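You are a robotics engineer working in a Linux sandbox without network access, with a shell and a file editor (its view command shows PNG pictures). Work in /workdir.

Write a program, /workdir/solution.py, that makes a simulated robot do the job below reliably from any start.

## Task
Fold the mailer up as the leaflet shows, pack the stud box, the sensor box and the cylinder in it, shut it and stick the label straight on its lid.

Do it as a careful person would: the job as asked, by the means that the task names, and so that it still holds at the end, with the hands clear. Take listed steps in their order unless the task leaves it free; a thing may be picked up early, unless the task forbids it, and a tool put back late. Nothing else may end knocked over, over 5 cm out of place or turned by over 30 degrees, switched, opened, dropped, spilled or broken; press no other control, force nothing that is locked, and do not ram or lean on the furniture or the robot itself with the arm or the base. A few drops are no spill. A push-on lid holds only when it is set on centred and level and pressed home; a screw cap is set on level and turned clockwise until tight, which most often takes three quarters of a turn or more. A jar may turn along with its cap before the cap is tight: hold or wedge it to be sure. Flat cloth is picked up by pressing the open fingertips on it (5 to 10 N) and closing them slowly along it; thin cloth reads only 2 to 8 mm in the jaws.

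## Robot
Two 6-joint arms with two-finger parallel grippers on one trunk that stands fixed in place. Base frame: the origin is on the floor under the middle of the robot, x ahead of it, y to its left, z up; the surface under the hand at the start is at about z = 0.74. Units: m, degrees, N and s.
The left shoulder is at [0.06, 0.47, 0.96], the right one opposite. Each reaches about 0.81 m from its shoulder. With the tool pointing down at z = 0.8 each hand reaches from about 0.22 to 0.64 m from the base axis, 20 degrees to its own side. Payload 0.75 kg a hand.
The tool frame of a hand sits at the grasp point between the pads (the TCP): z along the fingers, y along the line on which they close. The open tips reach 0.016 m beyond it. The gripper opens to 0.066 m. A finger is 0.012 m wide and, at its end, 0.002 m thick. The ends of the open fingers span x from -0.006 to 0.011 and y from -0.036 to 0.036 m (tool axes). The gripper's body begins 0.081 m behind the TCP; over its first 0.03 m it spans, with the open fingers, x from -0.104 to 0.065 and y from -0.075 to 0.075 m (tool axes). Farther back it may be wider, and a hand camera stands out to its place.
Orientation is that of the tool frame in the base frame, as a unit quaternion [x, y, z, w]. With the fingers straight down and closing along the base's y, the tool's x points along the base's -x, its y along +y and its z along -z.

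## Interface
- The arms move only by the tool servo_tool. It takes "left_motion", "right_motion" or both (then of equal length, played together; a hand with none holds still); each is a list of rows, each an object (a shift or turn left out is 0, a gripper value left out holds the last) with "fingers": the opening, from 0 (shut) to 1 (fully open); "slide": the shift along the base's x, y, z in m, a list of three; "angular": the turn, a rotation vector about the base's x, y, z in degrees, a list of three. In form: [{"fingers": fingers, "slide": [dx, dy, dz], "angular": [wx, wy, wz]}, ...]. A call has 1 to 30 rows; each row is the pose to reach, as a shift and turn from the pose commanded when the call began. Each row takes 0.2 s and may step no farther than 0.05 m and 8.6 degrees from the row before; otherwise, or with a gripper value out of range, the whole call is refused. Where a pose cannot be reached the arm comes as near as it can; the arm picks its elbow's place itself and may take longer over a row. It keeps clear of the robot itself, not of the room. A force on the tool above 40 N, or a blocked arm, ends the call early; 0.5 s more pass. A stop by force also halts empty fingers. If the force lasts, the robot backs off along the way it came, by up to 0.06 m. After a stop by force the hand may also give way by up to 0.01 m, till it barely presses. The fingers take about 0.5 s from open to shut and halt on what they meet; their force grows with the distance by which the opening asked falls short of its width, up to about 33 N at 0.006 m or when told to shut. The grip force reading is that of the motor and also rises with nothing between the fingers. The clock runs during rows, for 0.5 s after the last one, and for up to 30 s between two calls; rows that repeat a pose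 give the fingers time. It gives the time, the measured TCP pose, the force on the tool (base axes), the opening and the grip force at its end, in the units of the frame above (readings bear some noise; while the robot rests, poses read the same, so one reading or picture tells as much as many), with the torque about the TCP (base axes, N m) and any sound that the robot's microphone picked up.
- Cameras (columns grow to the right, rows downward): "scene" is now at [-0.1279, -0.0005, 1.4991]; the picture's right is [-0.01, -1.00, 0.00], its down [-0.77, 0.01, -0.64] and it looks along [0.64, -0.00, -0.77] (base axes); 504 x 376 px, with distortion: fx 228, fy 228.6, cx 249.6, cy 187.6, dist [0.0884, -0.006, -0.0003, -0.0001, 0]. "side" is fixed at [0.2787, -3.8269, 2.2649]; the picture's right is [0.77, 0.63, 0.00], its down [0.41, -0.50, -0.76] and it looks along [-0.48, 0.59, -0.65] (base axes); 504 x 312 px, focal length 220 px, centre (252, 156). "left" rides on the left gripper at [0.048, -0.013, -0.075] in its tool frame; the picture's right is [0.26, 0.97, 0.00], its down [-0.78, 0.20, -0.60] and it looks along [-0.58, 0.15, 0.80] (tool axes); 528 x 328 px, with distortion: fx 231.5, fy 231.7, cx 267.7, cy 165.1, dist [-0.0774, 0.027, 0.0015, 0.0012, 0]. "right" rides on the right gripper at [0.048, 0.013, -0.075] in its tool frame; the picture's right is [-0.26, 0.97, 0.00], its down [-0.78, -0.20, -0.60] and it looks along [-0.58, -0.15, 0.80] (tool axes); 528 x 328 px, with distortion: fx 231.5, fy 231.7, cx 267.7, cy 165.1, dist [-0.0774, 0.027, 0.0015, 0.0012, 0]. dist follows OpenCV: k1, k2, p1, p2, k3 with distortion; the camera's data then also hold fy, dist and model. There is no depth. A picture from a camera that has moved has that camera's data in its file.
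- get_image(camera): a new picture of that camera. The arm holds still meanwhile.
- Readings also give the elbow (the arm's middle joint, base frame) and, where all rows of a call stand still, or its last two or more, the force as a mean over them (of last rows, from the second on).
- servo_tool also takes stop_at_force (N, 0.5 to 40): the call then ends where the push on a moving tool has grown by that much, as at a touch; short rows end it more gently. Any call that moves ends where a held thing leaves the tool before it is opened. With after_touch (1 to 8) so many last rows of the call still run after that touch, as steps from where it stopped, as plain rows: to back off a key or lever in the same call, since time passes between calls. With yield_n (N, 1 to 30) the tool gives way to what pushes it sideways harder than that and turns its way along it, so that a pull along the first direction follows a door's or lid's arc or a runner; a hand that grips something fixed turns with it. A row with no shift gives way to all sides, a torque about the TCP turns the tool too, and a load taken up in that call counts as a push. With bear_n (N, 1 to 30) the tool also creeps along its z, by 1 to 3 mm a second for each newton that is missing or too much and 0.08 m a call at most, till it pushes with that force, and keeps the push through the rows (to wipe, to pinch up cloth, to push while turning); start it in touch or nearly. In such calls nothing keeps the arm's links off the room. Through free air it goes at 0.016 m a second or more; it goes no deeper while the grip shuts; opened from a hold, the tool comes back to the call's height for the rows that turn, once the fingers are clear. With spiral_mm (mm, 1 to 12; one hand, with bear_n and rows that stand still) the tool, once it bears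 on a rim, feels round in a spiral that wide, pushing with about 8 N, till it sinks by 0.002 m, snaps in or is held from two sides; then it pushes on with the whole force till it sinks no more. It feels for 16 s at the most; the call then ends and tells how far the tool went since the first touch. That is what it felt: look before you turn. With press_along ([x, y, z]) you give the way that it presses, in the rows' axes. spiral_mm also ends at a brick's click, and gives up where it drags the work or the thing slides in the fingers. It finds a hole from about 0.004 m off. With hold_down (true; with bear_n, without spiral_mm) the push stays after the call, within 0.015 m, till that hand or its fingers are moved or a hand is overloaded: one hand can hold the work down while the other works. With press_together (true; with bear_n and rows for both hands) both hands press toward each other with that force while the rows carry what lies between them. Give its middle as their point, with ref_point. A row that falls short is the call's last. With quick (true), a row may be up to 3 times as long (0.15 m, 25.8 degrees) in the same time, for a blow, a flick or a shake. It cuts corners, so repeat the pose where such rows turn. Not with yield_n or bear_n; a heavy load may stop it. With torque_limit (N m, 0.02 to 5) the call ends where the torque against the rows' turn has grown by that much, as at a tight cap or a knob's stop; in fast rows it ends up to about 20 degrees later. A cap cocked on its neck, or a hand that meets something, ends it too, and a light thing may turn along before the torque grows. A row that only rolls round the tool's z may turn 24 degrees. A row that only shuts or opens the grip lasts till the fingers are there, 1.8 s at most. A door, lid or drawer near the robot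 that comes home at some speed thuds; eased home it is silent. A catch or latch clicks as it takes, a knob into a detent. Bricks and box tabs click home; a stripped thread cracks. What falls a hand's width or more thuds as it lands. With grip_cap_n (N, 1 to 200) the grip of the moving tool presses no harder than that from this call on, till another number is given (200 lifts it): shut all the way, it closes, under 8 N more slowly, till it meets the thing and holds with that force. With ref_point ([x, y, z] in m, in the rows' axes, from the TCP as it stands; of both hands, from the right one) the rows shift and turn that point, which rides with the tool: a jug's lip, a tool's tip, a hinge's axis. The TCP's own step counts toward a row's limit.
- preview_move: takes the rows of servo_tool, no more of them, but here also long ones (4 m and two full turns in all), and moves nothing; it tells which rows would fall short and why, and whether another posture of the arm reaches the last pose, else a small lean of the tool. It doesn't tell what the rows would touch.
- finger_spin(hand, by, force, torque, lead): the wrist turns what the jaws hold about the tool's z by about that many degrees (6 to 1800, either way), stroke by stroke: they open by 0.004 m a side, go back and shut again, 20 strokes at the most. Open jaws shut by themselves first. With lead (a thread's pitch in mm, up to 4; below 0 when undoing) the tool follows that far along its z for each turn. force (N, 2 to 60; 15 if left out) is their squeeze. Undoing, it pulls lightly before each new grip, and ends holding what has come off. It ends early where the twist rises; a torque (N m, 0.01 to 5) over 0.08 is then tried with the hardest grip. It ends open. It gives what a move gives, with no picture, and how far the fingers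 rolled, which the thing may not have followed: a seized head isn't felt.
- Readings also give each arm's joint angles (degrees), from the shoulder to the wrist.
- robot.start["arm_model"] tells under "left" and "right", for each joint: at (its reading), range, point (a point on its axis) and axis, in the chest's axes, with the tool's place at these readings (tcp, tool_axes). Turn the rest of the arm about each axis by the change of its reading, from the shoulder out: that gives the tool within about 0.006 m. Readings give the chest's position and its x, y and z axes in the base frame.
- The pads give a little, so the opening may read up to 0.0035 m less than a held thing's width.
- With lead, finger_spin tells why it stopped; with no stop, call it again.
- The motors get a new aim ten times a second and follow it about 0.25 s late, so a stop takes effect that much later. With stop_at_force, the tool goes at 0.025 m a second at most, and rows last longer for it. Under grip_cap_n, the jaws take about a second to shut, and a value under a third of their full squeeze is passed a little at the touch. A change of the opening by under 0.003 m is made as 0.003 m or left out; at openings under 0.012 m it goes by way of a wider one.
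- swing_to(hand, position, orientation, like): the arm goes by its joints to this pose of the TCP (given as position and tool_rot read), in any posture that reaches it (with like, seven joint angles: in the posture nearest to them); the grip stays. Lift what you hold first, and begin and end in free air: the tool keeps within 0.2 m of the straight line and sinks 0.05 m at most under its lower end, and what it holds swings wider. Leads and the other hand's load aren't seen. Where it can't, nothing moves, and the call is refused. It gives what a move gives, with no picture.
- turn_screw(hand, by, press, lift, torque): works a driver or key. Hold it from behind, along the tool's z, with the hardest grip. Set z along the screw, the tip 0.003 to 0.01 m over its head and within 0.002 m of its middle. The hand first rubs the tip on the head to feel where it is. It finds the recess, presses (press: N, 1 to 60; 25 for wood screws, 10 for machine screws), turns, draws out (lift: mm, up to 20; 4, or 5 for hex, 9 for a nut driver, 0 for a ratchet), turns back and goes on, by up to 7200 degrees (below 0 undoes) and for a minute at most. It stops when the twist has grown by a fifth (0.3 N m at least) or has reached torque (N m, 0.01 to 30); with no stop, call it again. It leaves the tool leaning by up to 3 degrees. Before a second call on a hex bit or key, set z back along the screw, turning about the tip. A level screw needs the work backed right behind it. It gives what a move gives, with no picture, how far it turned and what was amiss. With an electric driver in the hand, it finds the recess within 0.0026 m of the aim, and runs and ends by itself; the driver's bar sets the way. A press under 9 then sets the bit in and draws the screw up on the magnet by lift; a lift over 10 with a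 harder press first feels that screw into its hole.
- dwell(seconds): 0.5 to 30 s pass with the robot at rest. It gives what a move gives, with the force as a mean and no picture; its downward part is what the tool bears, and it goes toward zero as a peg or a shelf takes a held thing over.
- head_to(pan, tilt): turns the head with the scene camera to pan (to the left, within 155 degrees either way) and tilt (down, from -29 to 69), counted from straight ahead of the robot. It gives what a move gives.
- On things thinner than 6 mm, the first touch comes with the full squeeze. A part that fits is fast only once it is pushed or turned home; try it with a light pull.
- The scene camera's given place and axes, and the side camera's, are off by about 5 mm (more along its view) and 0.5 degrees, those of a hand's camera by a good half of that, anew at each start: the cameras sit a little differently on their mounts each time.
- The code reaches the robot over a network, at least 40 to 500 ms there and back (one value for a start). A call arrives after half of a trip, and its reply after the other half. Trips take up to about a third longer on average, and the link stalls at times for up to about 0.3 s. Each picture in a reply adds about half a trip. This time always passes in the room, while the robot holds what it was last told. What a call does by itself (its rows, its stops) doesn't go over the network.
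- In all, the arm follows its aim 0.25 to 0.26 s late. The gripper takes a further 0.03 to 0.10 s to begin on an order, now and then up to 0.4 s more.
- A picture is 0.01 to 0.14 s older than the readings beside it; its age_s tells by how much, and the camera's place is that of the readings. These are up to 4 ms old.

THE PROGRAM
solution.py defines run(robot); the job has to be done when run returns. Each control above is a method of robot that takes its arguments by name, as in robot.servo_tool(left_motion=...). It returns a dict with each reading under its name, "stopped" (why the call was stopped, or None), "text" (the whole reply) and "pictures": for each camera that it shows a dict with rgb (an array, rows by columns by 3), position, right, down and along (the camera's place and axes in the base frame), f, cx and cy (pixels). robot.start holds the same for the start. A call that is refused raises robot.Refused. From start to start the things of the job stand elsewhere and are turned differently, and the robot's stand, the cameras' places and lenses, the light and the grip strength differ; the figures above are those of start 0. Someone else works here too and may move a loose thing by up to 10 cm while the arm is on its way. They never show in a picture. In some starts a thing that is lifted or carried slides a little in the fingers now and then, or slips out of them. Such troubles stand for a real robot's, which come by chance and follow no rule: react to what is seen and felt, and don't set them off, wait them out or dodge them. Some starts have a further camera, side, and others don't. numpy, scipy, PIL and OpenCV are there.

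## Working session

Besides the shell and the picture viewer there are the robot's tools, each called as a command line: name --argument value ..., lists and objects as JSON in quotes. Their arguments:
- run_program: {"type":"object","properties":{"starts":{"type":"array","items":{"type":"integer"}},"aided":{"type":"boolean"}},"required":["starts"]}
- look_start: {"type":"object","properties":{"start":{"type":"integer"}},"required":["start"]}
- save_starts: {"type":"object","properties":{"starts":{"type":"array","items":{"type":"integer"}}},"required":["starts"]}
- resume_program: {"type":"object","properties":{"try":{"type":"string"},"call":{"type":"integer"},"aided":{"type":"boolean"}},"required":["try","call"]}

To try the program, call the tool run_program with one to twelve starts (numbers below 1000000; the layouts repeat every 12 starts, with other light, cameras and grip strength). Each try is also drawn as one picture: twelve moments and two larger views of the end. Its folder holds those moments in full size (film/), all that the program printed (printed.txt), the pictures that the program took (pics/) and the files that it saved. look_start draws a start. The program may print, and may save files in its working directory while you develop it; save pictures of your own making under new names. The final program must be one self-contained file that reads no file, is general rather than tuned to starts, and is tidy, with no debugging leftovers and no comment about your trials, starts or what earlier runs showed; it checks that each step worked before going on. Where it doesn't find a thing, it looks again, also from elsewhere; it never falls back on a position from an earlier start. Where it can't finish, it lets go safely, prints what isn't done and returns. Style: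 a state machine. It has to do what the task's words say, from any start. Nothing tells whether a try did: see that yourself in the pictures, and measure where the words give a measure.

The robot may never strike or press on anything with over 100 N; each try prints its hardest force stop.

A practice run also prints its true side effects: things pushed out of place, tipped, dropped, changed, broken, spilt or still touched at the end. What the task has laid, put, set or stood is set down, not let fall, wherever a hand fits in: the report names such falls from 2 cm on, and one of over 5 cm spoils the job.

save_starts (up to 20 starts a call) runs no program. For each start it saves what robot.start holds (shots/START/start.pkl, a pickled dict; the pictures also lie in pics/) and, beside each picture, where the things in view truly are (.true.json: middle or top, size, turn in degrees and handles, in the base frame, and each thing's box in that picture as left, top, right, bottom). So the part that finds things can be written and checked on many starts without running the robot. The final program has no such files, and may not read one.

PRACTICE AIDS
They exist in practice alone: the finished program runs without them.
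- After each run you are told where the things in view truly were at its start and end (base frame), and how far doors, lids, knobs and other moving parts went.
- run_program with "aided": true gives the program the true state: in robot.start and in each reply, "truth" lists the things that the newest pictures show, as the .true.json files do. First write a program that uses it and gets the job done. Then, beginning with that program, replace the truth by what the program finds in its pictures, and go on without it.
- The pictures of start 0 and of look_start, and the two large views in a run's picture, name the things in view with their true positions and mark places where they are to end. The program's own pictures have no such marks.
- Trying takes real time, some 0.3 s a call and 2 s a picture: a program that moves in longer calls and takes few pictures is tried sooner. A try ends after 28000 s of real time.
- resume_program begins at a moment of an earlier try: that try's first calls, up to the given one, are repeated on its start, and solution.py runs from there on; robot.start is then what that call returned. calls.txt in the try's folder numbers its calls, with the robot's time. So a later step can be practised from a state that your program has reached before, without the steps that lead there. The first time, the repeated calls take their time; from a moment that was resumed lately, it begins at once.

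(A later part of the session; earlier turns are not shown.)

```bash
cd /workdir; cat src/90_job.py src/99_run.py
```

```text
# ---------------------------------------------------------------- the job

WATCH_FOLDING = ([0, 225, 150], attitude(-90, 0, 15))     # from where a hand's camera sees the mailer
WATCH_BOX = ([20, 235, 150], attitude(-90, 0, 35))
WATCH_INSIDE = ([-10, 42, 170], attitude(-90))
PACKING = Place(0.355, 0.08, 0)               # where both hands reach the box best
LOCKED_SIDE = {'outer': 90, 'top': 83, 'inner': 97, 'front ear': 90, 'back ear': 90}
SPRUNG_LID = {'lid': 50, 'flap': 56, 'left wing': 92, 'right wing': 92}     # as it stands with its flap outside
FALL_BACK = {'back wall': 'square up', 'front wall': 'move up', 'left lock': 'left side', 'right lock': 'right side',
             'wings': 'flap', 'shut': 'flap'}
MOST_VISITS, MOST_TROUBLES = 20, 5


class Job:
    """The state machine. Each state does one step, checks it, and gives the next state."""

    def __init__(self, robot):
        self.hands, self.bench = Hands(robot), Bench()
        self.eyes = Eyes(self.hands, self.bench)
        self.mailer, self.folds = self.bench.mailer, self.bench.folds
        self.left, self.right, self.both = (Hand(self.hands, self.bench, self.mailer, *sides)
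                                            for sides in (['left'], ['right'], SIDES))
        self.clicks_before = {}               # for each side, the clicks that were heard before it was rolled
        self.packed = {}                      # for each item in the box, its place in the box's frame
        self.held = self.grasp = None
        self.visits, self.troubles = collections.Counter(), collections.Counter()

    # ------------------------------------------------------------ looking

    def rest(self):
        for side in SIDES:
            self.both.travel_to(side, rest_pose(side), 66)

    def overview(self, side, *others):
        views = []
        for pose in overview_poses(side):
            self.both.travel_to(side, pose, 66)
            views += [self.eyes.shoot(name) for name in (side, *others)]
        return views

    def search(self, what, find, *sides):
        """Seeks a thing from the head, then from above with each hand in turn."""
        place = find([self.eyes.shoot('scene')])
        for side in sides:
            if not place:
                place = find(self.overview(side, 'scene'))
                self.both.travel_to(side, rest_pose(side))
        if not place:
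            raise Trouble('the %s is not to be seen' % what)
        return place

    def find_label(self):
        def find(views):
            return self.eyes.find_label(views) or self.bench.feeder and self.eyes.find_label(views, self.bench.feeder, 28)

        self.bench.feeder = self.bench.label.place = self.search('label', find, 'right', 'left')

    def find_items(self):
        """Looks over the bench, and into the box, for the items that are not packed."""
        items = {name: self.bench.items[name] for name in ('sensor box', 'stud box', 'cylinder') if name not in self.packed}
        for thing in items.values():
            thing.place = None
        for where in ('left', 'box', 'right') if self.is_locked('right') else SIDES:
            if where == 'box':
                self.left.travel(*WATCH_INSIDE, 66)
                area = [self.eyes.shoot('left')], self.mailer.place.shifted(0, 0, 0, CARD * MM), (32, 72)
            else:
                area = self.overview(where), Place(0.42, 0.26 * SIGN[where], 0), (216, 344)
            for name, thing in items.items():
                thing.place = thing.place or self.eyes.find_item(name, *area)
            if all(thing.place for thing in items.values()):
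                return
            self.rest()
        raise Trouble('the %s is not to be seen' % next(name for name, thing in items.items() if not thing.place))

    def look(self, hand=None, **expected):
        """Looks at the mailer, from the side if a hand is given. `expected` names the folds that should have changed."""
        expected = {name.replace('_', ' '): angle for name, angle in expected.items()}
        changed = {name: self.folds[name] for name in expected}
        self.folds.update(expected)
        if hand:
            square = Thing(Place(max(self.mailer.place.x, 0.3), self.mailer.place.y, 0))
            hand.at(square).travel(*(WATCH_BOX if self.is_locked('right') else WATCH_FOLDING), 66)
        self.eyes.see_mailer(changed)

    def is_locked(self, side):
        return side + ' outer' in self.bench.locked

    def stands(self, end):
        return self.folds['back'] > 60 and self.folds['lid'] < -25 if end == 'back' else self.folds['front'] > 72

    # ------------------------------------------------------------ moving and holding the mailer

    def station(self, x, y):
        """A place for the mailer, moved left if the flat blank would meet the feeder there."""
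        corners = self.bench.feeder.world([[x, y, 0] for x in (-38, FEEDER[0][1]) for y in FEEDER[1]])
        return Place(x, max(y, corners[:, 1].max() + 0.195 + y), 0)

    def bring_to(self, goal):
        """Whether the mailer is at a place; if not, it is slid there, with a fingertip on each flat side wall."""
        start = self.mailer.place
        way = np.array([goal.x - start.x, goal.y - start.y, 1.25 * (goal.angle - start.angle)])
        if np.all(np.abs(way) < [8 * MM, 16 * MM, 5.5]):
            return True
        places = [start.shifted(*way * f) for f in np.linspace(0, 1, 7)]

        def pose(side, place, height):
            point = place.world([0, SIGN[side] * 130, height])
            R = attitude(-90 * SIGN[side], np.clip((0.30 - point[0]) * 250, 0, 22), 20 * SIGN[side])
            return point - R @ TIP, R

        def move(legs, speed, loads=None):
            self.hands.play(self.hands.trace({s: [pose(s, *leg) for leg in legs] for s in SIDES}, speed)[0], loads=loads)

        for side in SIDES:
            self.both.travel_to(side, pose(side, start, 50), 0)
        move([(start, 12)], 0.1)
        self.both.settle()
        move([(start, CARD + 1)], 0.03)
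        self.both.press([0, 1.5, -8])
        loads = {s: [self.hands[s].load + 3.5 * unit(pose(s, goal, 0)[0] - pose(s, start, 0)[0])] * 8 for s in SIDES}
        move([(place, CARD + 1) for place in places], 0.06, loads)
        self.both.let_go([0, 0, 50])
        self.mailer.place = goal
        self.look(self.both)
        return False

    def hold_box(self):
        hold_side_wall(self.left)
        if self.left.opening() < 4:
            raise Trouble('the left wall could not be gripped')

    def put_box(self):
        """Draws the box by its held left wall to where it is packed, and lets go."""
        self.mailer.place = PACKING
        self.left.go(([0, 95, 37], astride()), speed=60)
        self.left.relax()
        self.left.grip(30)
        self.left.back_off(80)
        self.look(self.both, lid=self.folds['lid'])

    def centre_box(self):
        if not self.mailer.place.near(PACKING, 28, 9):
            self.hold_box()
            self.put_box()

    def hold_down(self, hand, x, y, height, axes, opening, load, **expected):
        """Comes down on the floor from a height and pins it."""
        before = self.mailer.place
        hand.travel([x, y, height], axes, opening)
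        hand.pin(x, y, axes, opening, load)
        self.look(**expected)
        if not before.near(self.mailer.place, 12, 6):
            raise Trouble('the mailer has moved')

    def hold_floor(self, hand):
        """Pins the floor between the standing end walls; the near finger also backs the front wall."""
        self.hold_down(hand, -10, 33, 85, attitude(90, 0, 15), 54, (0, -4, -20), front=84)

    # ------------------------------------------------------------ parts of the folding

    def lift(self, hand, stroke, height, **expected):
        """Repeats a lifting stroke till the folds that it bends add up to an angle."""
        for attempt in range(5):
            if sum(self.folds[name] for name in expected) > height:
                return
            if attempt < 4:
                stroke(hand)
                self.look(None if 'front' in expected else hand, **expected)
        raise Trouble('the %s fold could not be lifted' % list(expected)[-1])

    def fold_ears(self, hand):
        for end, pushed in (('back', (7, 13)), ('front', (-3, -2))):
            name = '%s %s ear' % (hand.side, end)
            for _ in range(3):
                if self.folds[name] < 60:
                    fold_ear(hand, end, self.folds[end], self.folds[end] + np.array(pushed))
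                    self.look(hand, **{name: 82, end: self.folds[end]})
            if self.folds[name] < 60:
                raise Trouble('the %s does not stay in' % name)

    def crease_side(self, hand, holder):
        outer, top, inner = (hand.side + ' ' + part for part in ('outer', 'top', 'inner'))
        if self.folds[outer] > 25:
            return
        self.lift(hand, lift_inner_wall, 22, **{top: 18, inner: 14})
        holder.press([0, 0, -8])
        pinch_inner_wall(hand, self.folds[top] + self.folds[inner])
        if hand.opening() < 1:
            raise Trouble('the %s inner wall could not be gripped' % hand.side)
        crease_side_wall(hand)
        self.look(hand, **{outer: 45, top: 35, inner: 15})
        if self.folds[outer] <= 25:
            raise Trouble('the %s side does not stay up' % hand.side)

    def lock_side(self, hand, easer=None):
        """Rolls a side wall over the ears and works it down till both its tabs are heard to go home."""
        outer, top, inner = (hand.side + ' ' + part for part in ('outer', 'top', 'inner'))
        heard = self.clicks_before.setdefault(hand.side, self.hands.clicks)
        caught = self.folds[outer] > 80       # rolled over already, with the tabs resting on the floor
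        if not caught:
            raise_side_wall(hand, self.folds[outer], self.folds[top] + self.folds[inner])
        if easer:
            ease_back_wall(easer)
        if caught:
            hand.travel([0, 95, 100], astride(), 30)
            seat_side_wall(hand, 24)
            hold_side_wall(hand)
        else:
            roll_side_wall(hand)
            if hand.lag() > 22:
                leave_side_wall(hand)
                raise Trouble('the %s wall does not roll over' % hand.side)
            squeeze_side_wall(hand)
        for stroke in (wipe_side_wall, squeeze_side_wall, wipe_side_wall) if caught else (wipe_side_wall, wipe_side_wall):
            if self.hands.clicks < heard + 2:
                stroke(hand)
        leave_side_wall(hand)
        if self.hands.clicks < heard + 2:
            self.folds.update({outer: 90, top: 65, inner: 114})
            self.look(hand, **{outer: 52, top: 35, inner: 65})
            raise Trouble('the %s wall did not lock' % hand.side)
        for part, angle in LOCKED_SIDE.items():
            self.folds[hand.side + ' ' + part] = angle
            self.bench.locked.add(hand.side + ' ' + part)
        seat_side_wall(hand)
        self.look(hand)

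    # ------------------------------------------------------------ parts of the packing

    def is_in_place(self, name, distance, turn):
        """Looks at an item from the hand that is over it. Whether it lies where it was believed to."""
        thing = self.bench.items[name]
        before, thing.place = thing.place, self.eyes.find_item(name, [self.eyes.shoot('left')], thing.place, (128, 128))
        return thing.place and thing.place.near(before, distance, turn)

    def gripped_size(self, name):
        """Shuts the fingers on an item. Gives its size as it stands between them, or None if it is not there."""
        self.left.grip(0, cap=15, rows=5)
        self.left.grip(0, cap=15)
        return next((size for size in stances(name) if abs(self.left.opening() + 1 - size[1]) < 5), None)

    def take_item(self, name):
        """Grips an item on the bench, following it if it has been moved. Gives the hand in the item's frame."""
        thing = self.bench.items[name]
        hand = self.left.at(thing)
        for _ in range(6):
            if not thing.place:
                self.find_items()
            x, axes = choose_item_grasp(hand, name)
            hand.travel([x, 0, 82], axes, 66)
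            if not self.is_in_place(name, 15, 12):
                continue
            hand.go(([x, 0, 34], axes), opening=ITEMS[name][1] + 15)
            hand.settle()
            if self.is_in_place(name, 10, 8):
                hand.go(([x, 0, 24], axes), ([x, 0, GRIP_HEIGHT], axes), speed=50, stop_at_force=28)
                size = self.gripped_size(name)
                if size:
                    self.held, hand.arm.cargo = Held(name, size, thing.place, x, axes), cargo_spheres(name, x * axes[0, 0])
                    return hand
                hand.grip(66)
            self.left.shift([0, 0, 60])
        raise Trouble('the %s could not be gripped' % name)

    def release_item(self, hand, gap):
        hand.grip(self.held.size[1] + gap)
        self.held, hand.arm.cargo = None, NO_CARGO
        hand.back_off(85)

    def set_down(self, spot):
        """Sets the held item on the bench, from close above that place."""
        name, _, _, x, axes = self.held
        hand = self.left.at(Thing(spot))
        hand.go(([x, 0, 34], axes), ([x, 0, 16], axes), carrying=True)
        hand.settle()
        hand.go(([x, 0, GRIP_HEIGHT + 0.5], axes), speed=40)
        self.release_item(hand, 15)
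        self.bench.items[name].place = self.eyes.find_item(name, [self.eyes.shoot(hand.side)], spot, (128, 128))

    def room_for(self, name, place):
        """How far (mm) an item at a place is from where the mailer is folded."""
        return min(distance_to_blank(name, place, self.station(x, 0.06)) for x in (0.315, 0.405))

    def set_aside(self, hand):
        """Sets the item that has just been gripped on the nearest handy spot at the side of the bench."""
        name, _, place, x, axes = self.held
        for spot in spots_near(place):
            if (self.room_for(name, spot) > 55 and distance_to_blank(name, spot, self.mailer.place) > 25
                    and is_free(hand, name, spot, x, axes)):
                hand.go(([x, 0, 34], axes), carrying=True)
                return self.set_down(spot)
        raise Trouble('there is no room for the %s' % name)

    def is_inside(self, place, across=85):
        return bool(np.all(np.abs(self.mailer.place.local(place.origin)[:2]) < [50, across]))

    # ------------------------------------------------------------ states

    def survey(self):
        """Finds the things, and calibrates the arms and cameras on the flat blank."""
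        self.rest()
        self.find_label()
        place = self.mailer.place = self.search('mailer', self.eyes.find_blank, 'left')
        views = []
        for side in SIDES:
            for pose in survey_poses(side, place):
                self.both.travel_to(side, pose)
                views.append(self.eyes.shoot(side))
            self.both.travel_to(side, rest_pose(side))
        if not place.near(self.search('mailer', self.eyes.find_blank, 'left'), 4, 1.5):
            return 'survey'
        self.eyes.calibrate(views + [self.eyes.shoot('scene')])
        self.find_label()
        return 'make room'

    def make_room(self):
        """Sets aside the items that lie where the mailer is to be folded."""
        items = self.bench.items
        if not all(thing.place for thing in items.values()):
            self.find_items()
        crowding = [name for name, thing in items.items() if self.room_for(name, thing.place) < 42]
        if not crowding:
            self.look(self.both)
            return 'square up'
        name = max(crowding, key=lambda n: [grasp[0] for grasp in item_grasps(self.left.at(items[n]), n)])
        self.set_aside(self.take_item(name))
        return 'make room'

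    def square_up(self):
        if self.stands('back'):
            return 'move up'
        return 'back wall' if self.bring_to(self.station(0.315, 0.06)) else 'square up'

    def back_wall(self):
        self.hold_down(self.right, -15, -50, 50, attitude(-90, -12, 22), 0, (4, -1, -20))
        if self.folds['back'] < 15:
            self.lift(self.left, lift_lid, 17, lid=27)
        pinch_lid(self.left, self.folds['back'], self.folds['lid'])
        if self.left.opening() < 1:
            raise Trouble('the lid could not be gripped')
        raise_back_wall(self.left)
        self.folds.update(back=70, lid=15)
        self.look(back=108, lid=-50)
        if self.folds['lid'] > -20:
            self.left.go(at_lid(45, 35))
            self.folds.update(back=30, lid=35)
            raise Trouble('the back wall did not swing over')
        self.left.go(at_lid(110, -60, twist=10), at_lid(128, -68, twist=5), at_lid(138, -72), speed=80)
        self.right.let_go([0, 0, 15], [-15, 160, 66])
        crease_back_wall(self.left)
        self.folds.update(back=73, lid=-48)
        self.look(self.both, back=73, lid=-48, left_back_ear=-12, right_back_ear=-12)
        if not self.stands('back'):
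            raise Trouble('the back wall does not stand')
        return 'move up'

    def move_up(self):
        if self.stands('front'):
            return 'right ears'
        return 'front wall' if self.bring_to(self.station(0.405, 0.06)) else 'move up'

    def front_wall(self):
        if self.folds['front'] <= 17:
            self.hold_down(self.right, 9, 72, 50, attitude(-66, 4, 35), 0, (-7, 0, -26))
            self.lift(self.left, lift_front_wall, 17, front=30)
            self.right.let_go([0, 0, 12])
        else:
            self.right.travel([24, 112, 50], attitude(-90, 0, 35), 18)
        self.right.pin(24, 112, attitude(-90, 0, 35), 18, load=[-2, 0, -18])
        push_front_wall(self.left)
        self.right.let_go([0, 40, 60])
        self.look(self.both, front=87, left_front_ear=-12, right_front_ear=-12)
        if not self.stands('front'):
            raise Trouble('the front wall does not stand')
        return 'right ears'

    def right_ears(self):
        self.hold_floor(self.left)
        self.fold_ears(self.right)
        self.left.let_go([0, 0, 80])
        self.left.travel(*WATCH_FOLDING, 66)
        return 'left side'

    def left_side(self):
        if self.is_locked('left'):
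            return 'right side'
        self.hold_floor(self.right)
        self.fold_ears(self.left)
        self.crease_side(self.left, self.right)
        self.right.let_go([0, 0, 80])
        return 'left lock'

    def left_lock(self):
        for end in ('front', 'back'):
            ear = 'right %s ear' % end
            self.look(self.right, **{end: self.folds[end], ear: self.folds[ear]})
            upright_end_wall(self.right, end, self.folds[end], self.folds[ear])
            self.folds.update({end: 91, ear: 90})
            if end == 'back':
                self.look()
                self.lock_side(self.left, easer=self.right)
            self.right.relax()
            self.right.grip(30)
            self.right.back_off(50)
        self.look(self.right, back=90, front=90)
        return 'right side'

    def right_side(self):
        if self.is_locked('right'):
            return 'pack'
        self.hold_box()
        self.mailer.place = self.station(0.355, 0.11)
        self.left.go(([0, 95, 37], astride()), speed=60)
        self.left.go(([0, 95, 35], astride()), speed=30, load=[0, 0, -3])
        self.look(self.right)
        self.fold_ears(self.right)
        self.crease_side(self.right, self.left)
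        return 'right lock'

    def right_lock(self):
        self.lock_side(self.right)
        self.put_box()
        return 'pack'

    def pack(self):
        self.centre_box()
        items = self.bench.items
        for name, place in self.packed.items():
            items[name].place = self.mailer.place.absolute(place)
        if not all(thing.place for thing in items.values()):
            self.find_items()
        self.packed = {name: self.mailer.place.relative(thing.place) for name, thing in items.items()
                       if name in self.packed or self.is_inside(thing.place)}
        name = next((name for name in ITEMS if name not in self.packed), None)
        if name is None:
            return 'flap'
        hand = self.take_item(name)
        _, size, _, x, axes = self.held
        grip = grip_pose(x, axes)
        if not -15 < slant(grip) < 5:
            self.set_aside(hand)
            return 'pack'
        hand.go(([x, 0, 38], axes), carrying=True)
        items[name].place = None
        self.look()
        berth, axes = choose_berth(name, self.packed, grip)
        self.left.go(*way_into_box(self.left, berth, axes), speed=150, carrying=True)
        slid, sunk = self.eyes.find_held(size, hand.side, grip)
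        point = berth + [-np.sign(axes[0, 0] * grip[1][0, 0]) * slid, 0, -min(sunk, 0) / 2]
        self.left.go((point + [0, 0, 20], axes), carrying=True)
        self.left.settle()
        self.left.go((point + [0, 0, 8], axes), (point + [6, 0, 4], axes), (point + [6, 0, 0], axes), speed=40)
        self.release_item(self.left, 7)
        there = self.mailer.place.absolute(Place(8 * MM, berth[1] * MM, 0, CARD * MM))
        self.packed[name] = self.mailer.place.relative(self.eyes.find_item(name, [self.eyes.shoot(hand.side)], there) or there)
        return 'pack'

    def flap(self):
        self.look(self.both, lid=self.folds['lid'])
        if self.folds['lid'] > 64:
            return 'shut'
        if self.folds['lid'] > -10:
            open_lid(self.left, self.folds['lid'], self.folds['flap'])
            self.look(self.both, flap=self.folds['flap'], lid=-30)
            return 'flap'
        self.centre_box()
        if self.folds['flap'] < 55:
            fold_flap(self.left, self.folds['lid'], self.folds['flap'])
            self.look(self.both, flap=72, lid=self.folds['lid'])
        if self.folds['flap'] < 55:
            raise Trouble('the flap does not stay bent')
        return 'wings'

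    def wings(self):
        for stroke, angle, enough in ((bend_wings, 42, 22), (squeeze_wings, 93, 80)):
            sides = [side for side in SIDES if self.folds[side + ' wing'] < enough]
            if sides:
                stroke(Hand(self.hands, self.bench, self.mailer, *sides), self.folds['lid'])
                self.look(self.both, lid=self.folds['lid'], **{side + ' wing': angle for side in sides})
                self.centre_box()
            if any(self.folds[side + ' wing'] < enough for side in sides):
                raise Trouble('a wing does not stay up')
        return 'shut'

    def shut(self):
        if self.folds['lid'] < 64:
            swing_lid(self.left, self.folds['lid'], self.folds['flap'])
            self.folds.update(SPRUNG_LID)
            tuck_flap(self.left)
            self.folds.update(lid=71, flap=112)
        point, axes = on_lid_top(self.folds['lid'] - 1)
        self.right.travel(point + [0, 35, 45], axes, 0)
        self.right.go((point, axes), speed=50)
        self.left.grip(self.left.opening() + 16)
        self.left.shift(-100 * self.left.axes()[:, 2] + [-10, 0, 15])
        self.right.go(*[on_lid_top(lid) for lid in np.linspace(self.folds['lid'], 91, 5)[1:]], speed=30)
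        self.right.press([0, 0, -10])
        self.right.let_go([0, 0, 60])
        self.folds.update(SPRUNG_LID)
        self.look(self.both, lid=90, flap=90)
        if self.folds['lid'] < 84:
            raise Trouble('the lid does not stay shut')
        return 'take label'

    def take_label(self):
        self.rest()
        self.find_label()
        grasp, label = choose_label_grasp(self.hands, self.bench), self.bench.label
        hand = Hand(self.hands, self.bench, label, grasp.side)
        near, grip, lifted = grasp.taking()
        hand.travel(*near, 26)
        seen = self.eyes.find_label([self.eyes.shoot(grasp.side)], label.place, 20, 4 * MM)
        if not seen:
            raise Trouble('the label is not where it was')
        label.place = seen
        hand.go(grasp.step(2, back=30))
        hand.settle()
        hand.go(grip, speed=50)
        hand.grip(0, rows=5)
        hand.grip(0)
        if hand.opening() < 6:
            hand.go(grasp.step(12), speed=20)
        if hand.opening() > 1.5:
            hand.go(grip, speed=20)
            raise Trouble('the fingers have met the feeder')
        self.grasp = grasp
        hand.go(lifted, speed=30)
        label.place = None
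        if self.eyes.find_label([self.eyes.shoot(grasp.side)], seen, 8):
            self.grasp = None
            raise Trouble('the label has not left the feeder')
        return 'lay label'

    def lay_label(self):
        if not self.grasp:
            return 'press label'
        aim, goal = Thing(label_goal(self.mailer.place)), Thing()
        hand = Hand(self.hands, self.bench, aim, self.grasp.side)
        presser = (self.left if hand.side == 'right' else self.right).at(goal)
        above, *down, out, away = self.grasp.laying()
        hand.travel(*above)
        hand.settle()
        self.look(presser)
        goal.place = label_goal(self.mailer.place)
        if not goal.place.near(aim.place, 10, 5):
            return 'lay label'
        views = [self.eyes.shoot(name) for name in ('scene', presser.side)]
        hanging = self.eyes.find_held_label(views, aim.place, MIRROR[hand.side] @ above[0]) or aim.place
        aim.place = goal.place.absolute(hanging.relative(aim.place))
        hand.go(down[0])
        hand.settle()
        hand.go(*down[1:], speed=25)
        presser.travel([0, 30, 50], DABBING, 50)
        dab(presser, 20)
        hand.grip(6)
        self.grasp = None
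        hand.go(out, speed=25)
        hand.go(away)
        presser.let_go([0, 0, 15], [0, 30, 60])
        return 'press label'

    def press_label(self):
        self.look(self.both, lid=90)
        goal = label_goal(self.mailer.place)
        label = self.eyes.find_label([self.eyes.shoot(name) for name in ('scene', *SIDES)], goal, 28)
        if not label:
            return 'take label'
        presser = self.left.at(Thing(label))
        presser.travel([0, 20, 50], DABBING, 50)
        for y in (0, 20, 38, -20, -38):
            dab(presser, y)
            presser.let_go([0, 0, 15])
        return 'finish'

    def finish(self):
        self.look(self.both, lid=90)
        if self.folds['lid'] < 84:
            print('not done: the lid has come open')
        goal = label_goal(self.mailer.place)
        label = self.eyes.find_label([self.eyes.shoot(name) for name in ('scene', *SIDES)], goal, 28)
        if not (label and label.near(goal, 15, 5)):
            print('not done: the label is not straight in its place on the lid')
        self.rest()
        return 'done'

    # ------------------------------------------------------------ troubles

    def attempt(self, *actions):
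        """Runs each of the actions, whatever becomes of the others."""
        for action in actions:
            with contextlib.suppress(Trouble, self.hands.robot.Refused):
                action()

    def put_back(self):
        """Sets a held item down where it was taken from; one that has slipped out has to be found anew."""
        if not self.held:
            return
        name, _, place, x, axes = self.held
        self.left.relax()
        if self.gripped_size(name):
            self.left.at(Thing(place)).travel([x, 0, 34], axes, carrying=True)
            return self.set_down(place)
        below = Place(*self.left.arm.tip()[:2], self.mailer.place.angle, CARD * MM)
        self.bench.items[name].place = below if self.is_locked('right') and self.is_inside(below, 70) else None
        self.held, self.left.arm.cargo = None, NO_CARGO

    def free(self, hand):
        """Lets go and draws back, unless the hand holds the label."""
        if not (self.grasp and self.grasp.side == hand.side):
            self.attempt(hand.relax, lambda: hand.grip(min(hand.opening() + 25, 66)), lambda: hand.back_off(70))

    def let_go(self):
        self.attempt(self.put_back, self.put_back)
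        for hand in sorted((self.left, self.right), key=Hand.opening, reverse=True):
            self.free(hand)

    def look_anew(self):
        if self.mailer.place and not self.grasp:
            self.look(self.both, **{name: self.folds[name] for name in list(PANELS)[1:] if name not in self.bench.locked})

    def give_up(self):
        self.grasp = None
        self.attempt(self.let_go, self.rest)
        undone = ['the mailer is not folded up'] * (not self.is_locked('right'))
        undone += ['the %s is not packed' % name for name in ITEMS if name not in self.packed]
        undone += ['the lid is not shut'] * (not self.visits['take label']) + ['the label is not stuck on']
        print('not done: ' + '; '.join(undone))
        return 'done'

    def step(self, state):
        """Runs one state. After a trouble the hands let go and an earlier state takes over, but only so often."""
        self.visits[state] += 1
        try:
            if self.visits[state] > MOST_VISITS:
                raise Trouble('there is no headway')
            return getattr(self, state.replace(' ', '_'))()
        except (Trouble, self.hands.robot.Refused) as trouble:
            print('%s: %s' % (state, trouble))
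        self.troubles[state] += 1
        if self.troubles[state] > MOST_TROUBLES:
            return self.give_up()
        self.attempt(self.let_go, self.look_anew)
        return FALL_BACK.get(state, state)


def run(robot):
    job, state = Job(robot), 'survey'
    while state != 'done':
        state = job.step(state)
```

```bash
cd /workdir; cat src/10_base.py src/20_arm.py src/25_box.py src/27_bench.py
```

```text
import collections
import contextlib
import copy
import functools
import itertools
import re

import numpy as np
import cv2
from scipy.spatial.transform import Rotation

SIDES = ('left', 'right')
SIGN = {'left': 1, 'right': -1}
MM = 0.001
TABLE = 0.74                                  # height of the bench top
DOWN = np.diag([-1.0, 1.0, -1.0])             # tool axes with the fingers straight down
TIP = np.array([3.3, 0.0, 16.0]) * MM         # middle of the fingertips in the tool frame
FULL_OPENING = 0.066


class Trouble(Exception):
    """A step that cannot be finished."""


def rot(axis, degrees):
    return spin(np.radians(degrees) * np.eye(3)['xyz'.index(axis)])


def spin(vector):
    return cv2.Rodrigues(np.asarray(vector, float))[0]


def unspin(matrix):
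    return Rotation.from_matrix(matrix).as_rotvec()


def unit(v):
    v = np.asarray(v, float)
    return v / (np.linalg.norm(v, axis=-1, keepdims=True) + 1e-12)


def wrap(degrees, period=360):
    return (degrees + period / 2) % period - period / 2


def attitude(yaw, lean_x=0.0, lean_y=0.0):
    """Tool axes: fingers down, turned by yaw, the wrist leaning toward +x and +y (degrees)."""
    return spin(np.radians([-lean_y, lean_x, 0.0])) @ rot('z', yaw) @ DOWN


def pointing(along, camera_side):
    """Tool axes with the fingers along one direction and the hand camera toward another."""
    z = unit(along)
    y = unit(np.cross(z, camera_side))
    return np.array([np.cross(y, z), y, z]).T


def polar(centre, outward, radius, degrees):
    """A point on an upright circle; the angle counts upward from the level direction outward."""
    a = np.radians(degrees)
    return np.asarray(centre, float) + radius * (np.cos(a) * np.r_[outward, 0] + [0, 0, np.sin(a)])


class Place:
    """A frame on the bench top. Its own coordinates are in mm."""

    def __init__(self, x, y, angle, rise=0.0):
        self.x, self.y, self.angle, self.rise = x, y, angle, rise
        self.origin, self.R = np.array([x, y, TABLE + rise]), rot('z', angle)

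    def world(self, local):
        return np.asarray(local, float) * MM @ self.R.T + self.origin

    def local(self, world):
        return (np.asarray(world) - self.origin) @ self.R / MM

    def pose(self, point, axes, at=TIP):
        """The TCP pose that puts the tool's point `at` on a local point, with local tool axes."""
        R = self.R @ axes
        return self.world(point) - R @ at, R

    def shifted(self, dx, dy, turn, dz=0.0):
        return Place(self.x + dx, self.y + dy, self.angle + turn, self.rise + dz)

    def relative(self, other):
        """Another place as it lies in this one's frame."""
        return Place(*self.local(other.origin)[:2] * MM, other.angle - self.angle, other.rise)

    def absolute(self, other):
        """Where a place is that is given in this one's frame."""
        return Place(*self.world(other.origin / MM)[:2], other.angle + self.angle, other.rise)

    def near(self, other, distance, turn):
        return np.hypot(self.x - other.x, self.y - other.y) < distance * MM and abs(self.angle - other.angle) < turn

    def __repr__(self):
        return '(%.4f, %.4f, %.1f)' % (self.x, self.y, self.angle)


# ---------------------------------------------------------------- arms

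CAMERA_AT = {'left': np.array([48.0, -13.0, -75.0]) * MM, 'right': np.array([48.0, 13.0, -75.0]) * MM}
CAMERA_AXES = {'left': Rotation.from_matrix([[0.2555, -0.7753, -0.5776], [0.9668, 0.2052, 0.1521],
                                             [0.0, -0.5973, 0.802]]).as_matrix()}
CAMERA_AXES['right'] = np.diag([1, -1, 1]) @ CAMERA_AXES['left'] @ np.diag([-1, 1, 1])
JOINTS = [0, 1, 3, 4, 5, 6]
# Joint behaviour in radians; the terms "per lever" scale with the hand's lever arm about the joint.
STICTION = np.radians([0.18, 0.40, 0.42, 0.17, 0.25, 0.20])
STICTION_PER_LEVER = np.radians([0, 1.4, 0, 0, 0, 0])
SAG_PER_LEVER = np.radians([0, 2.9, 1.1, 1.0, 1.0, 0])
FLEX_PER_LEVER = np.radians([0, 0.2, 1.7, 1.0, 0, 0])
STIFFNESS = np.array([134.0, 300.0, 400.0, 53.0, 110.0, 15.0])     # N m per radian
REVERSAL = np.radians([0.06, 0.08, 0.10, 0.15, 0.15, 0.2])
NO_CARGO = np.zeros((0, 4))


def hand_spheres(side, opening):
    """Spheres (x, y, z, radius in the tool frame) that cover a hand."""
    fingers = [(x, s * (opening / MM / 2 + y), z, r) for s in (1, -1) for x, y, z, r in
               ((3, 1, 11, 5), (2, 4, 0, 9), (0, 8, -20, 15), (-1, 13, -45, 24), (-4, 13, -66, 24))]
    rail = [(x, y, -90, 20) for x in (-17, 7) for y in (-62, -31, 0, 31, 62)]
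    rest = [(44, -13 * SIGN[side], -86, 24), (-52, 0, -118, 32), (-88, 0, -118, 32),
            (0, 0, -125, 42), (0, 0, -165, 42), (0, 0, -205, 45)]
    return np.array(fingers + rail + rest) * MM


class Arm:
    """One arm: its kinematics, its calibration and what it was last told."""

    def __init__(self, start, side):
        model = start['arm_model'][side]
        chest = np.array(start['chest position'])
        self.side = side
        self.zero = np.radians(np.array(model['at'])[JOINTS])
        self.limits = np.radians(np.array(model['range'])[JOINTS])
        self.points = np.array(model['point'])[JOINTS] + chest
        self.axes = unit(np.array(model['axis'])[JOINTS])
        self.tcp = np.array(model['tcp']) + chest
        self.tool = Rotation.from_matrix(np.array(model['tool_axes']).T).as_matrix()
        self.cal = np.zeros(15)               # joint offsets, camera shift, camera turn, base shift
        self.read(start)
        self.goal = self.q.copy()             # motor angles that are wanted
        self.slack = np.zeros(6)              # -1..1: the side on which each joint's friction is taken up
        self.load = np.zeros(3)               # the force that the fingertips are to bear on the work
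        self.cargo = NO_CARGO                 # spheres that cover what the hand holds
        self.sent = self.aim(self.goal)

    def read(self, reply):
        side = self.side
        q = np.radians(np.array(reply[side + '_joint angles'])[JOINTS])
        self.q = self.solve(np.array(reply[side + '_position']),
                            Rotation.from_quat(reply[side + '_tool_rot']).as_matrix(), q, true=False)[0]
        self.width = reply[side + '_grip_width']
        self.force = np.array(reply[side + '_contact_force'])

    def chain(self, q):
        """TCP position, tool axes and Jacobian of the ideal arm."""
        R, t, axes, points = np.eye(3), np.zeros(3), [], []
        for axis, point, turn in zip(self.axes, self.points, q - self.zero):
            axes.append(R @ axis)
            points.append(R @ point + t)
            step = spin(axis * turn)
            t = t + R @ (point - step @ point)
            R = R @ step
        p, axes = R @ self.tcp + t, np.array(axes)
        return p, R @ self.tool, np.vstack([np.cross(axes, p - np.array(points)).T, axes.T])

    def levers(self, q):
        _, R, J = self.chain(q)
        return -(J[:3] + np.cross(J[3:].T, -0.12 * R[:, 2]).T)[2]

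    def pose(self, q=None, cal=None):
        """The true TCP pose at given motor angles (by default, where the arm is)."""
        q = self.q if q is None else q
        cal = self.cal if cal is None else cal
        p, R, _ = self.chain(q + cal[:6] - FLEX_PER_LEVER * self.levers(q))
        return p + cal[12:15], R

    def camera(self, q=None, cal=None):
        cal = self.cal if cal is None else cal
        p, R = self.pose(q, cal)
        return p + R @ (CAMERA_AT[self.side] + cal[6:9]), R @ CAMERA_AXES[self.side] @ spin(cal[9:12])

    def tip(self, at=TIP):
        p, R = self.pose()
        return p + R @ at

    def solve(self, p, R, q, true=True):
        """Motor angles for a pose, and whether the arm can take them."""
        if true:
            p, q = p - self.cal[12:15], q + self.cal[:6]
        for _ in range(40):
            p0, R0, J = self.chain(q)
            error = np.r_[p - p0, unspin(R @ R0.T)]
            if np.abs(error).max() < 1e-5:
                break
            step = np.linalg.solve(J.T @ J + 1e-6 * np.eye(6), J.T @ error)
            q = q + step * min(1.0, 0.3 / np.abs(step).max())
        if true:
            q = q - self.cal[:6] + FLEX_PER_LEVER * self.levers(q - self.cal[:6])
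        inside = np.all(q > self.limits[:, 0] + 0.05) and np.all(q < self.limits[:, 1] - 0.05)
        return q, bool(np.abs(error).max() < 1e-3 and inside and q[2] > np.radians(22))

    def natural(self, p, R):
        """A first guess of the motor angles for a pose: elbow up, forearm rolled as little as it can be."""
        wrist = p - 0.2 * R[:, 2] - self.points[1]
        heading = np.arctan2(wrist[1], wrist[0])
        q = np.array([heading * np.sign(self.axes[0][2]), 0.3, 1.7, 0.0, 0.0, 0.0])
        for _ in range(8):
            at, axes, J = self.chain(q)
            J = J[:3, :3] + np.cross(J[3:, :3].T, -0.2 * axes[:, 2]).T
            q[:3] += np.clip(np.linalg.lstsq(J, wrist + self.points[1] - at + 0.2 * axes[:, 2], rcond=1e-3)[0], -0.4, 0.4)
        _, axes, J = self.chain(q)
        along, across = J[3:, 3], J[3:, 4]
        forward = along * np.sign(along @ axes[:, 2])
        bend = np.cross(forward, R[:, 2])
        q[3] = np.arctan2(np.cross(across, bend) @ along, across @ bend)
        q[4] = np.arctan2(np.linalg.norm(bend), forward @ R[:, 2])
        _, axes, J = self.chain(q)
        q[5] = np.arctan2(np.cross(axes[:, 0], R[:, 0]) @ J[3:, 5], axes[:, 0] @ R[:, 0])
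        return q

    def reach(self, p, R):
        """Motor angles for a pose, in the natural posture; None if it is out of reach."""
        q, fine = self.solve(p, R, self.natural(p, R))
        return q if fine else None

    def stretch(self, tip, R, q):
        """Motor angles near q that put the fingertips on a point; if it must, the wrist leans toward the shoulder."""
        axis = np.cross(unit((tip - self.points[1]) * [1, 1, 0]), [0, 0, 1])
        for lean in np.arange(0, 22, 1.5):
            axes = spin(np.radians(lean) * axis) @ R
            found, fine = self.solve(tip - axes @ TIP, axes, q)
            if fine:
                return found
        raise Trouble('the %s hand cannot reach %s' % (self.side, np.round(tip, 3)))

    def spheres(self, postures, opening):
        """For each posture the middles of the spheres that cover hand and forearm; and their radii."""
        R, t, joints = np.eye(3)[None], np.zeros((1, 3)), []
        for axis, point, turn in zip(self.axes, self.points, (np.atleast_2d(postures) + self.cal[:6] - self.zero).T):
            joints.append(R @ point + t)
            step = Rotation.from_rotvec(np.outer(turn, axis)).as_matrix()
            t, R = t + np.einsum('nij,nj->ni', R * np.ones_like(step), point - step @ point), R @ step
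        hand = np.vstack([hand_spheres(self.side, opening), self.cargo])
        forearm = joints[4][:, None] + np.linspace(0.2, 1, 5)[:, None] * (joints[2] - joints[4])[:, None]
        middles = (R @ self.tcp + t)[:, None] + hand[:, :3] @ (R @ self.tool).transpose(0, 2, 1)
        return np.concatenate([middles, forearm], 1), np.r_[hand[:, 3], [0.04] * 5]

    def aim(self, q):
        """The pose to command so that the joints come to q against sag, friction and the load."""
        levers = self.levers(q)
        _, R, J = self.chain(q)
        bend = (J[:3] + np.cross(J[3:].T, R @ TIP).T).T @ self.load / STIFFNESS
        friction = self.slack * (STICTION + STICTION_PER_LEVER * np.abs(levers))
        return self.chain(q - SAG_PER_LEVER * levers + friction + bend)[:2]

    def advance(self, q, load):
        """Takes q as the next goal and gives the pose to command for it."""
        self.slack = np.clip(self.slack + (q - self.goal) / REVERSAL, -1, 1)
        self.goal, self.load = q, load
        return self.aim(q)

    def rebase(self):
        """In free air: takes the measured angles as the ones that the present command leads to."""
        self.goal, self.load = self.q.copy(), np.zeros(3)
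        self.sent = self.aim(self.q)

    def miss(self):
        """How far the fingertips are from their goal, as a vector."""
        p, R = self.pose(self.goal)
        return self.tip() - p - R @ TIP


class Hands:
    """Moves both arms along paths of true TCP poses."""

    def __init__(self, robot):
        self.robot = robot
        self.arms = {side: Arm(robot.start, side) for side in SIDES}
        self.reply = robot.start
        self.clicks = self.stops = 0

    def __getitem__(self, side):
        return self.arms[side]

    def take(self, reply):
        self.reply = reply
        self.clicks += sum(line.count('click') for line in reply['text'].split('\n') if line.startswith('heard'))
        for arm in self.arms.values():
            arm.read(reply)

    def trace(self, paths, speed):
        """Motor angles, one set a row, along straight lines through each hand's poses; and the rows of each leg."""
        plans, counts = {side: [self.arms[side].goal] for side in paths}, []
        last = {side: self.arms[side].pose(self.arms[side].goal) for side in paths}
        for poses in zip(*paths.values()):
            legs = {side: (last[side][0] + last[side][1] @ TIP, p + R @ TIP, unspin(R @ last[side][1].T))
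                    for side, (p, R) in zip(paths, poses)}
            counts.append(1 + int(max(max(np.linalg.norm(b - a) / (0.2 * speed), np.degrees(np.linalg.norm(turn)) / 5.5)
                                      for a, b, turn in legs.values())))
            for side, (a, b, turn) in legs.items():
                for f in np.arange(1, counts[-1] + 1) / counts[-1]:
                    plans[side].append(self.arms[side].stretch(a + (b - a) * f, spin(turn * f) @ last[side][1], plans[side][-1]))
            last = dict(zip(paths, poses))
        return {side: plan[1:] for side, plan in plans.items()}, counts

    def play(self, plans, fingers=None, loads=None, **options):
        """Moves through motor angles. For each hand, fingers and loads give a value, or values in turn."""
        fingers, loads = fingers or {}, loads or {}
        count = max(map(len, plans.values()))
        aims = [{} for _ in range(count)]
        for side, plan in plans.items():
            arm = self.arms[side]
            marks = np.vstack([arm.load, loads.get(side, arm.load)])
            widths = np.atleast_1d(fingers.get(side, np.nan))
            for i, aim in enumerate(aims):
                force = np.array([np.interp((i + 1) / count, np.linspace(0, 1, len(marks)), m) for m in marks.T])
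                aim[side] = (*arm.advance(plan[-(-(i + 1) * len(plan) // count) - 1], force), widths[min(i, len(widths) - 1)])
        aims.append(aims[-1])
        self.stops = 0
        while aims:
            aims = aims[self.send(aims, **options):]

    def send(self, aims, carrying=False, stride=0.045, **options):
        """Sends as many aims (pose and opening, by hand) as fit into one call. Gives the number that are done."""
        first = last = {side: self.arms[side].sent for side in aims[0]}
        call, source = {side + '_motion': [] for side in first}, []
        for i, aim in enumerate(aims):
            ways = {s: (aim[s][0] - last[s][0], unspin(aim[s][1] @ last[s][1].T)) for s in aim}
            parts = 1 + min(29, int(max(max(np.linalg.norm(shift) / stride, np.linalg.norm(turn) / 0.14)
                                        for shift, turn in ways.values())))
            if len(source) + parts > 30:
                break
            for side, (shift, turn) in ways.items():
                for f in np.arange(1, parts + 1) / parts:
                    row = {'slide': (last[side][0] + f * shift - first[side][0]).tolist(),
                           'angular': np.degrees(unspin(spin(f * turn) @ last[side][1] @ first[side][1].T)).tolist()}
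                    if np.isfinite(aim[side][2]):
                        row['fingers'] = float(np.clip(aim[side][2] / FULL_OPENING, 0, 1))
                    call[side + '_motion'].append(row)
                self.arms[side].sent = aim[side][:2]
            source, last = source + [i] * parts, aim
        self.take(self.robot.servo_tool(**call, **options))
        stopped = self.reply['stopped'] or 'out of reach' * ('approached as far' in self.reply['text'])
        if not stopped:
            return source[-1] + 1
        wanted = {side: copy.copy(arm) for side, arm in self.arms.items()}
        for side in SIDES if self.reply['stopped'] else first:
            self.arms[side].slack = np.zeros(6)
            self.arms[side].rebase()
        row = re.search(r'row (\d+)', stopped)
        jolted = any(side + ' hand' in stopped for side in SIDES if side not in first)
        self.stops += 1
        if row and self.stops < 5 and (jolted or 'left the tool' in stopped and not carrying):
            for side, arm in self.arms.items():
                arm.goal, arm.load, arm.slack = wanted[side].goal, wanted[side].load, wanted[side].slack
                for aim in aims:
                    aim.setdefault(side, (*wanted[side].sent, np.nan))
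            return min(source[min(int(row[1]), len(source)) - 1], len(aims) - 1)
        raise Trouble('a move was cut short (%s)' % stopped)

    def settle(self, sides, within=1.2 * MM, tries=3):
        """In free air: corrects the arms till their fingertips are on their goals."""
        goals = {side: self.arms[side].goal for side in sides}
        for attempt in range(tries + 1):
            off = {side: [goals[side]] for side in sides if np.linalg.norm(self.arms[side].miss()) > within}
            for side in sides:
                self.arms[side].rebase()
            if not off or attempt == tries:
                break
            self.play(off)

    def allows(self, side, postures):
        """Whether the robot would let an arm go through these postures."""
        arm = self.arms[side]
        aims = [arm.aim(q) for q in [*np.linspace(arm.goal, postures[0], 7)[1:-1], *postures]]
        rows = [{'slide': (p - arm.sent[0]).tolist(), 'angular': np.degrees(unspin(R @ arm.sent[1].T)).tolist()} for p, R in aims]
        short = re.search(r'fall short: row ([\d, ]+)', self.robot.preview_move(**{side + '_motion': rows})['text'])
        return not short or max(map(int, re.findall(r'\d+', short[1]))) <= len(rows) - len(postures)

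    def dwell(self, seconds):
        self.take(self.robot.dwell(seconds=seconds))


# ---------------------------------------------------------------- the mailer

def mirrored(half):
    return list(half) + [(x, -y) for x, y in half[::-1]]


def panel_table():
    """For each panel: its parent, a point on its crease, the crease's axis, and its outline on the flat blank."""
    panels = {'floor': (None, (0, 0), (0, 0), mirrored([(-56.5, 98.2), (56.5, 98.2)])),
              'front': ('floor', (-56.5, 0), (0, 1), mirrored([(-56.5, 95), (-119.5, 95)])),
              'back': ('floor', (56.5, 0), (0, -1), mirrored([(56.5, 95), (119.5, 95)])),
              'lid': ('back', (119.5, 0), (0, -1), mirrored([(119.5, 87), (229.5, 87)])),
              'flap': ('lid', (229.5, 0), (0, -1), mirrored([(229.5, 83), (270, 83), (283, 77), (288.7, 64)]))}
    ear = [(60, 95), (60, 147.5), (103, 147.5), (117, 122), (117, 95)]
    for side, s in SIGN.items():
        for name, parent, outline in (
                ('outer', 'floor', [(-58, 98.2), (-58, 161.3), (58, 161.3), (58, 98.2)]),
                ('top', side + ' outer', [(-55, 161.3), (-55, 168.1), (55, 168.1), (55, 161.3)]),
                ('inner', side + ' top', [(-54.5, 168.1), (-52.5, 230), (52.5, 230), (54.5, 168.1)]),
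                ('front ear', 'front', [(-x, y) for x, y in ear]),
                ('back ear', 'back', ear),
                ('wing', 'lid', [(121, 87), (127, 103.5), (136.5, 117.5), (150, 130.5), (169, 141), (204.5, 141),
                                 (223.5, 87)])):
            panels[side + ' ' + name] = (parent, (0, s * outline[0][1]), (s, 0), [(x, s * y) for x, y in outline])
    return panels


PANELS = panel_table()
CARD = 3.0                                    # thickness of the card in mm; the creases lie in its middle


def panel_frames(folds):
    """For each panel the turn and shift that take its points on the flat blank to where they are folded to."""
    frames = {'floor': (np.eye(3), np.zeros(3))}
    for name, (parent, point, axis, _) in PANELS.items():
        if parent:
            R, t = frames[parent]
            turn, point = spin(np.radians(folds.get(name, 0.0)) * np.r_[axis, 0]), np.r_[point, CARD / 2]
            frames[name] = (R @ turn, R @ (point - turn @ point) + t)
    return frames


def on_panel(name, folds, x, y, lift=0.0):
    """Where a point of the flat blank is once folded; lift counts from the middle of the card to its upper face."""
    R, t = panel_frames(folds)[name]
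    return R @ [x, y, CARD / 2 + lift] + t


# ---------------------------------------------------------------- what stands on the bench, and ways round it

ITEMS = {'stud box': (85, 50, 18), 'sensor box': (95, 40, 16), 'cylinder': (80, 32, 16)}     # sizes in mm
LABEL = (76, 100)                             # along and across the feeder
FEEDER_HEIGHT = 75
FEEDER = ((-14.3, 103.7), (-60, 60), (-FEEDER_HEIGHT, 0))     # its extent from the middle of the label that it offers
SURROUNDINGS = {'deck': ((-300, 160), (-900, 900), (0, 185)), 'bench': ((-300, 1200), (-900, 900), (-300, 0)),
                'left base': ((0, 180), (380, 560), (0, 170)), 'right base': ((0, 180), (-560, -380), (0, 170)),
                'wall': ((0, 1200), (635, 900), (0, 900)), 'leaflet': ((675, 1200), (-500, 150), (0, 280)),
                'leaflet foot': ((620, 1200), (-500, 150), (0, 12)), 'clutter': ((370, 1200), (-900, -505), (0, 60))}


def stances(name):
    """The length, width and height of an item that lies flat, and of one that stands on its edge."""
    length, width, height = ITEMS[name]
    return (length, width, height), (length, height, width)


class Thing:
    def __init__(self, place=None):
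        self.place = place


def block(place, extent, R=np.eye(3), t=np.zeros(3)):
    """The middle, axes and half sizes of a block, from its extent in a frame on a thing."""
    low, high = np.array(extent, float).T
    return place.world(R @ (low + high) / 2 + t), place.R @ R, (high - low) / 2 * MM


class Bench:
    """Where the things are believed to be."""

    def __init__(self):
        self.mailer, self.label = Thing(), Thing()
        self.items = {name: Thing() for name in ITEMS}
        self.feeder = None
        self.folds = {name: 0.0 for name in PANELS}
        self.locked = set()                   # folds that cannot change any more

    def blocks(self, without=()):
        blocks = {name: block(Place(0, 0, 0), extent) for name, extent in SURROUNDINGS.items()}
        if self.feeder:
            blocks['feeder'] = block(self.feeder, FEEDER)
        if self.label.place:
            blocks['label'] = block(self.label.place, ((-38, 38), (-50, 50), (-1, 1)))
        for name, (length, width, height) in ITEMS.items():
            if self.items[name].place:
                blocks[name] = block(self.items[name].place, ((-length / 2, length / 2), (-width / 2, width / 2), (0, height)))
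        if self.mailer.place:
            for name, frame in panel_frames(self.folds).items():
                outline = np.array(PANELS[name][3])
                blocks[name] = block(self.mailer.place, [*zip(outline.min(0), outline.max(0)), (0, CARD)], *frame)
        return {name: b for name, b in blocks.items() if name not in without}


def gaps(middles, radii, blocks):
    """The gaps between spheres and blocks, with the blocks along the last axis."""
    centres, axes, halves = map(np.array, zip(*blocks.values()))
    beyond = np.abs(np.einsum('...bi,bij->...bj', middles[..., None, :] - centres, axes)) - halves
    return np.linalg.norm(np.maximum(beyond, 0), axis=-1) + np.minimum(beyond.max(-1), 0) - radii[:, None]


class Router:
    """Finds ways for one arm through free air."""

    def __init__(self, hands, side, blocks, opening):
        self.arm, self.blocks, self.opening = hands[side], blocks, opening
        other = hands['left' if side == 'right' else 'right']
        self.other = other.spheres(other.q, other.width)

    def room(self, postures):
        """For each posture the least gap to each block, and last to the other arm."""
        middles, radii = self.arm.spheres(postures, self.opening)
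        apart = np.linalg.norm(middles[:, :, None] - self.other[0][0], axis=-1) - radii[:, None] - self.other[1]
        return np.c_[gaps(middles, radii, self.blocks).min(1), apart.min((1, 2)) - 5 * MM]

    @staticmethod
    def leg(a, b):
        n = int(max(np.abs(b - a) / np.radians([3.5, 3.5, 5, 7, 7, 8]))) + 1
        return a + (b - a) * (np.arange(1, n + 1) / n)[:, None]

    def detours(self, q):
        """Postures near q with the hand drawn back, raised or moved to its own side."""
        p, R = self.arm.pose(q)
        found = [q]
        for back, up, out in itertools.product((0, 0.06), (0, 0.06, 0.14), (0, 0.07, 0.15)):
            if back or up or out:
                via, fine = self.arm.solve(p - back * R[:, 2] + [0, out * SIGN[self.arm.side], up], R, q)
                found += [via] * fine
        return found

    def route(self, start, goal, margin=20 * MM):
        """Rows of motor angles from one posture to another; near the ends, what room they have will do."""
        ends = self.room([start, goal])
        anchors = self.arm.spheres([start, goal], self.opening)[0]

        def free(a, b):
            rows = np.vstack([self.leg(a, (a + b) / 2), self.leg((a + b) / 2, b)])
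            away = np.linalg.norm(self.arm.spheres(rows, self.opening)[0][:, None] - anchors, axis=-1).max(-1)
            need = np.minimum((ends + 0.12 * away[..., None]).min(1) - 3 * MM, margin)
            return bool(np.all(self.room(rows) >= need))

        if free(start, goal):
            return list(self.leg(start, goal))
        firsts = [q for q in self.detours(start) if free(start, q)]
        lasts = [q for q in self.detours(goal) if free(q, goal)]
        rest = self.arm.reach(*rest_pose(self.arm.side))
        ways = [(start, a, b, goal) for a in firsts for b in lasts] + [(start, a, rest, b, goal) for a in firsts for b in lasts]
        for way in sorted(ways, key=lambda w: np.abs(np.diff(w, axis=0) * [2, 2, 2, 1, 1, 0.5]).max(1).sum()):
            if all(free(a, b) for a, b in zip(way[1:-2], way[2:-1])):
                return [q for a, b in zip(way, way[1:]) if a is not b for q in self.leg(a, b)]
        raise Trouble('the %s hand finds no free way' % self.arm.side)


def rest_pose(side):
    R = attitude(-20 * SIGN[side])
    return np.array([0.27, 0.43 * SIGN[side], 0.98]) - R @ TIP, R
```

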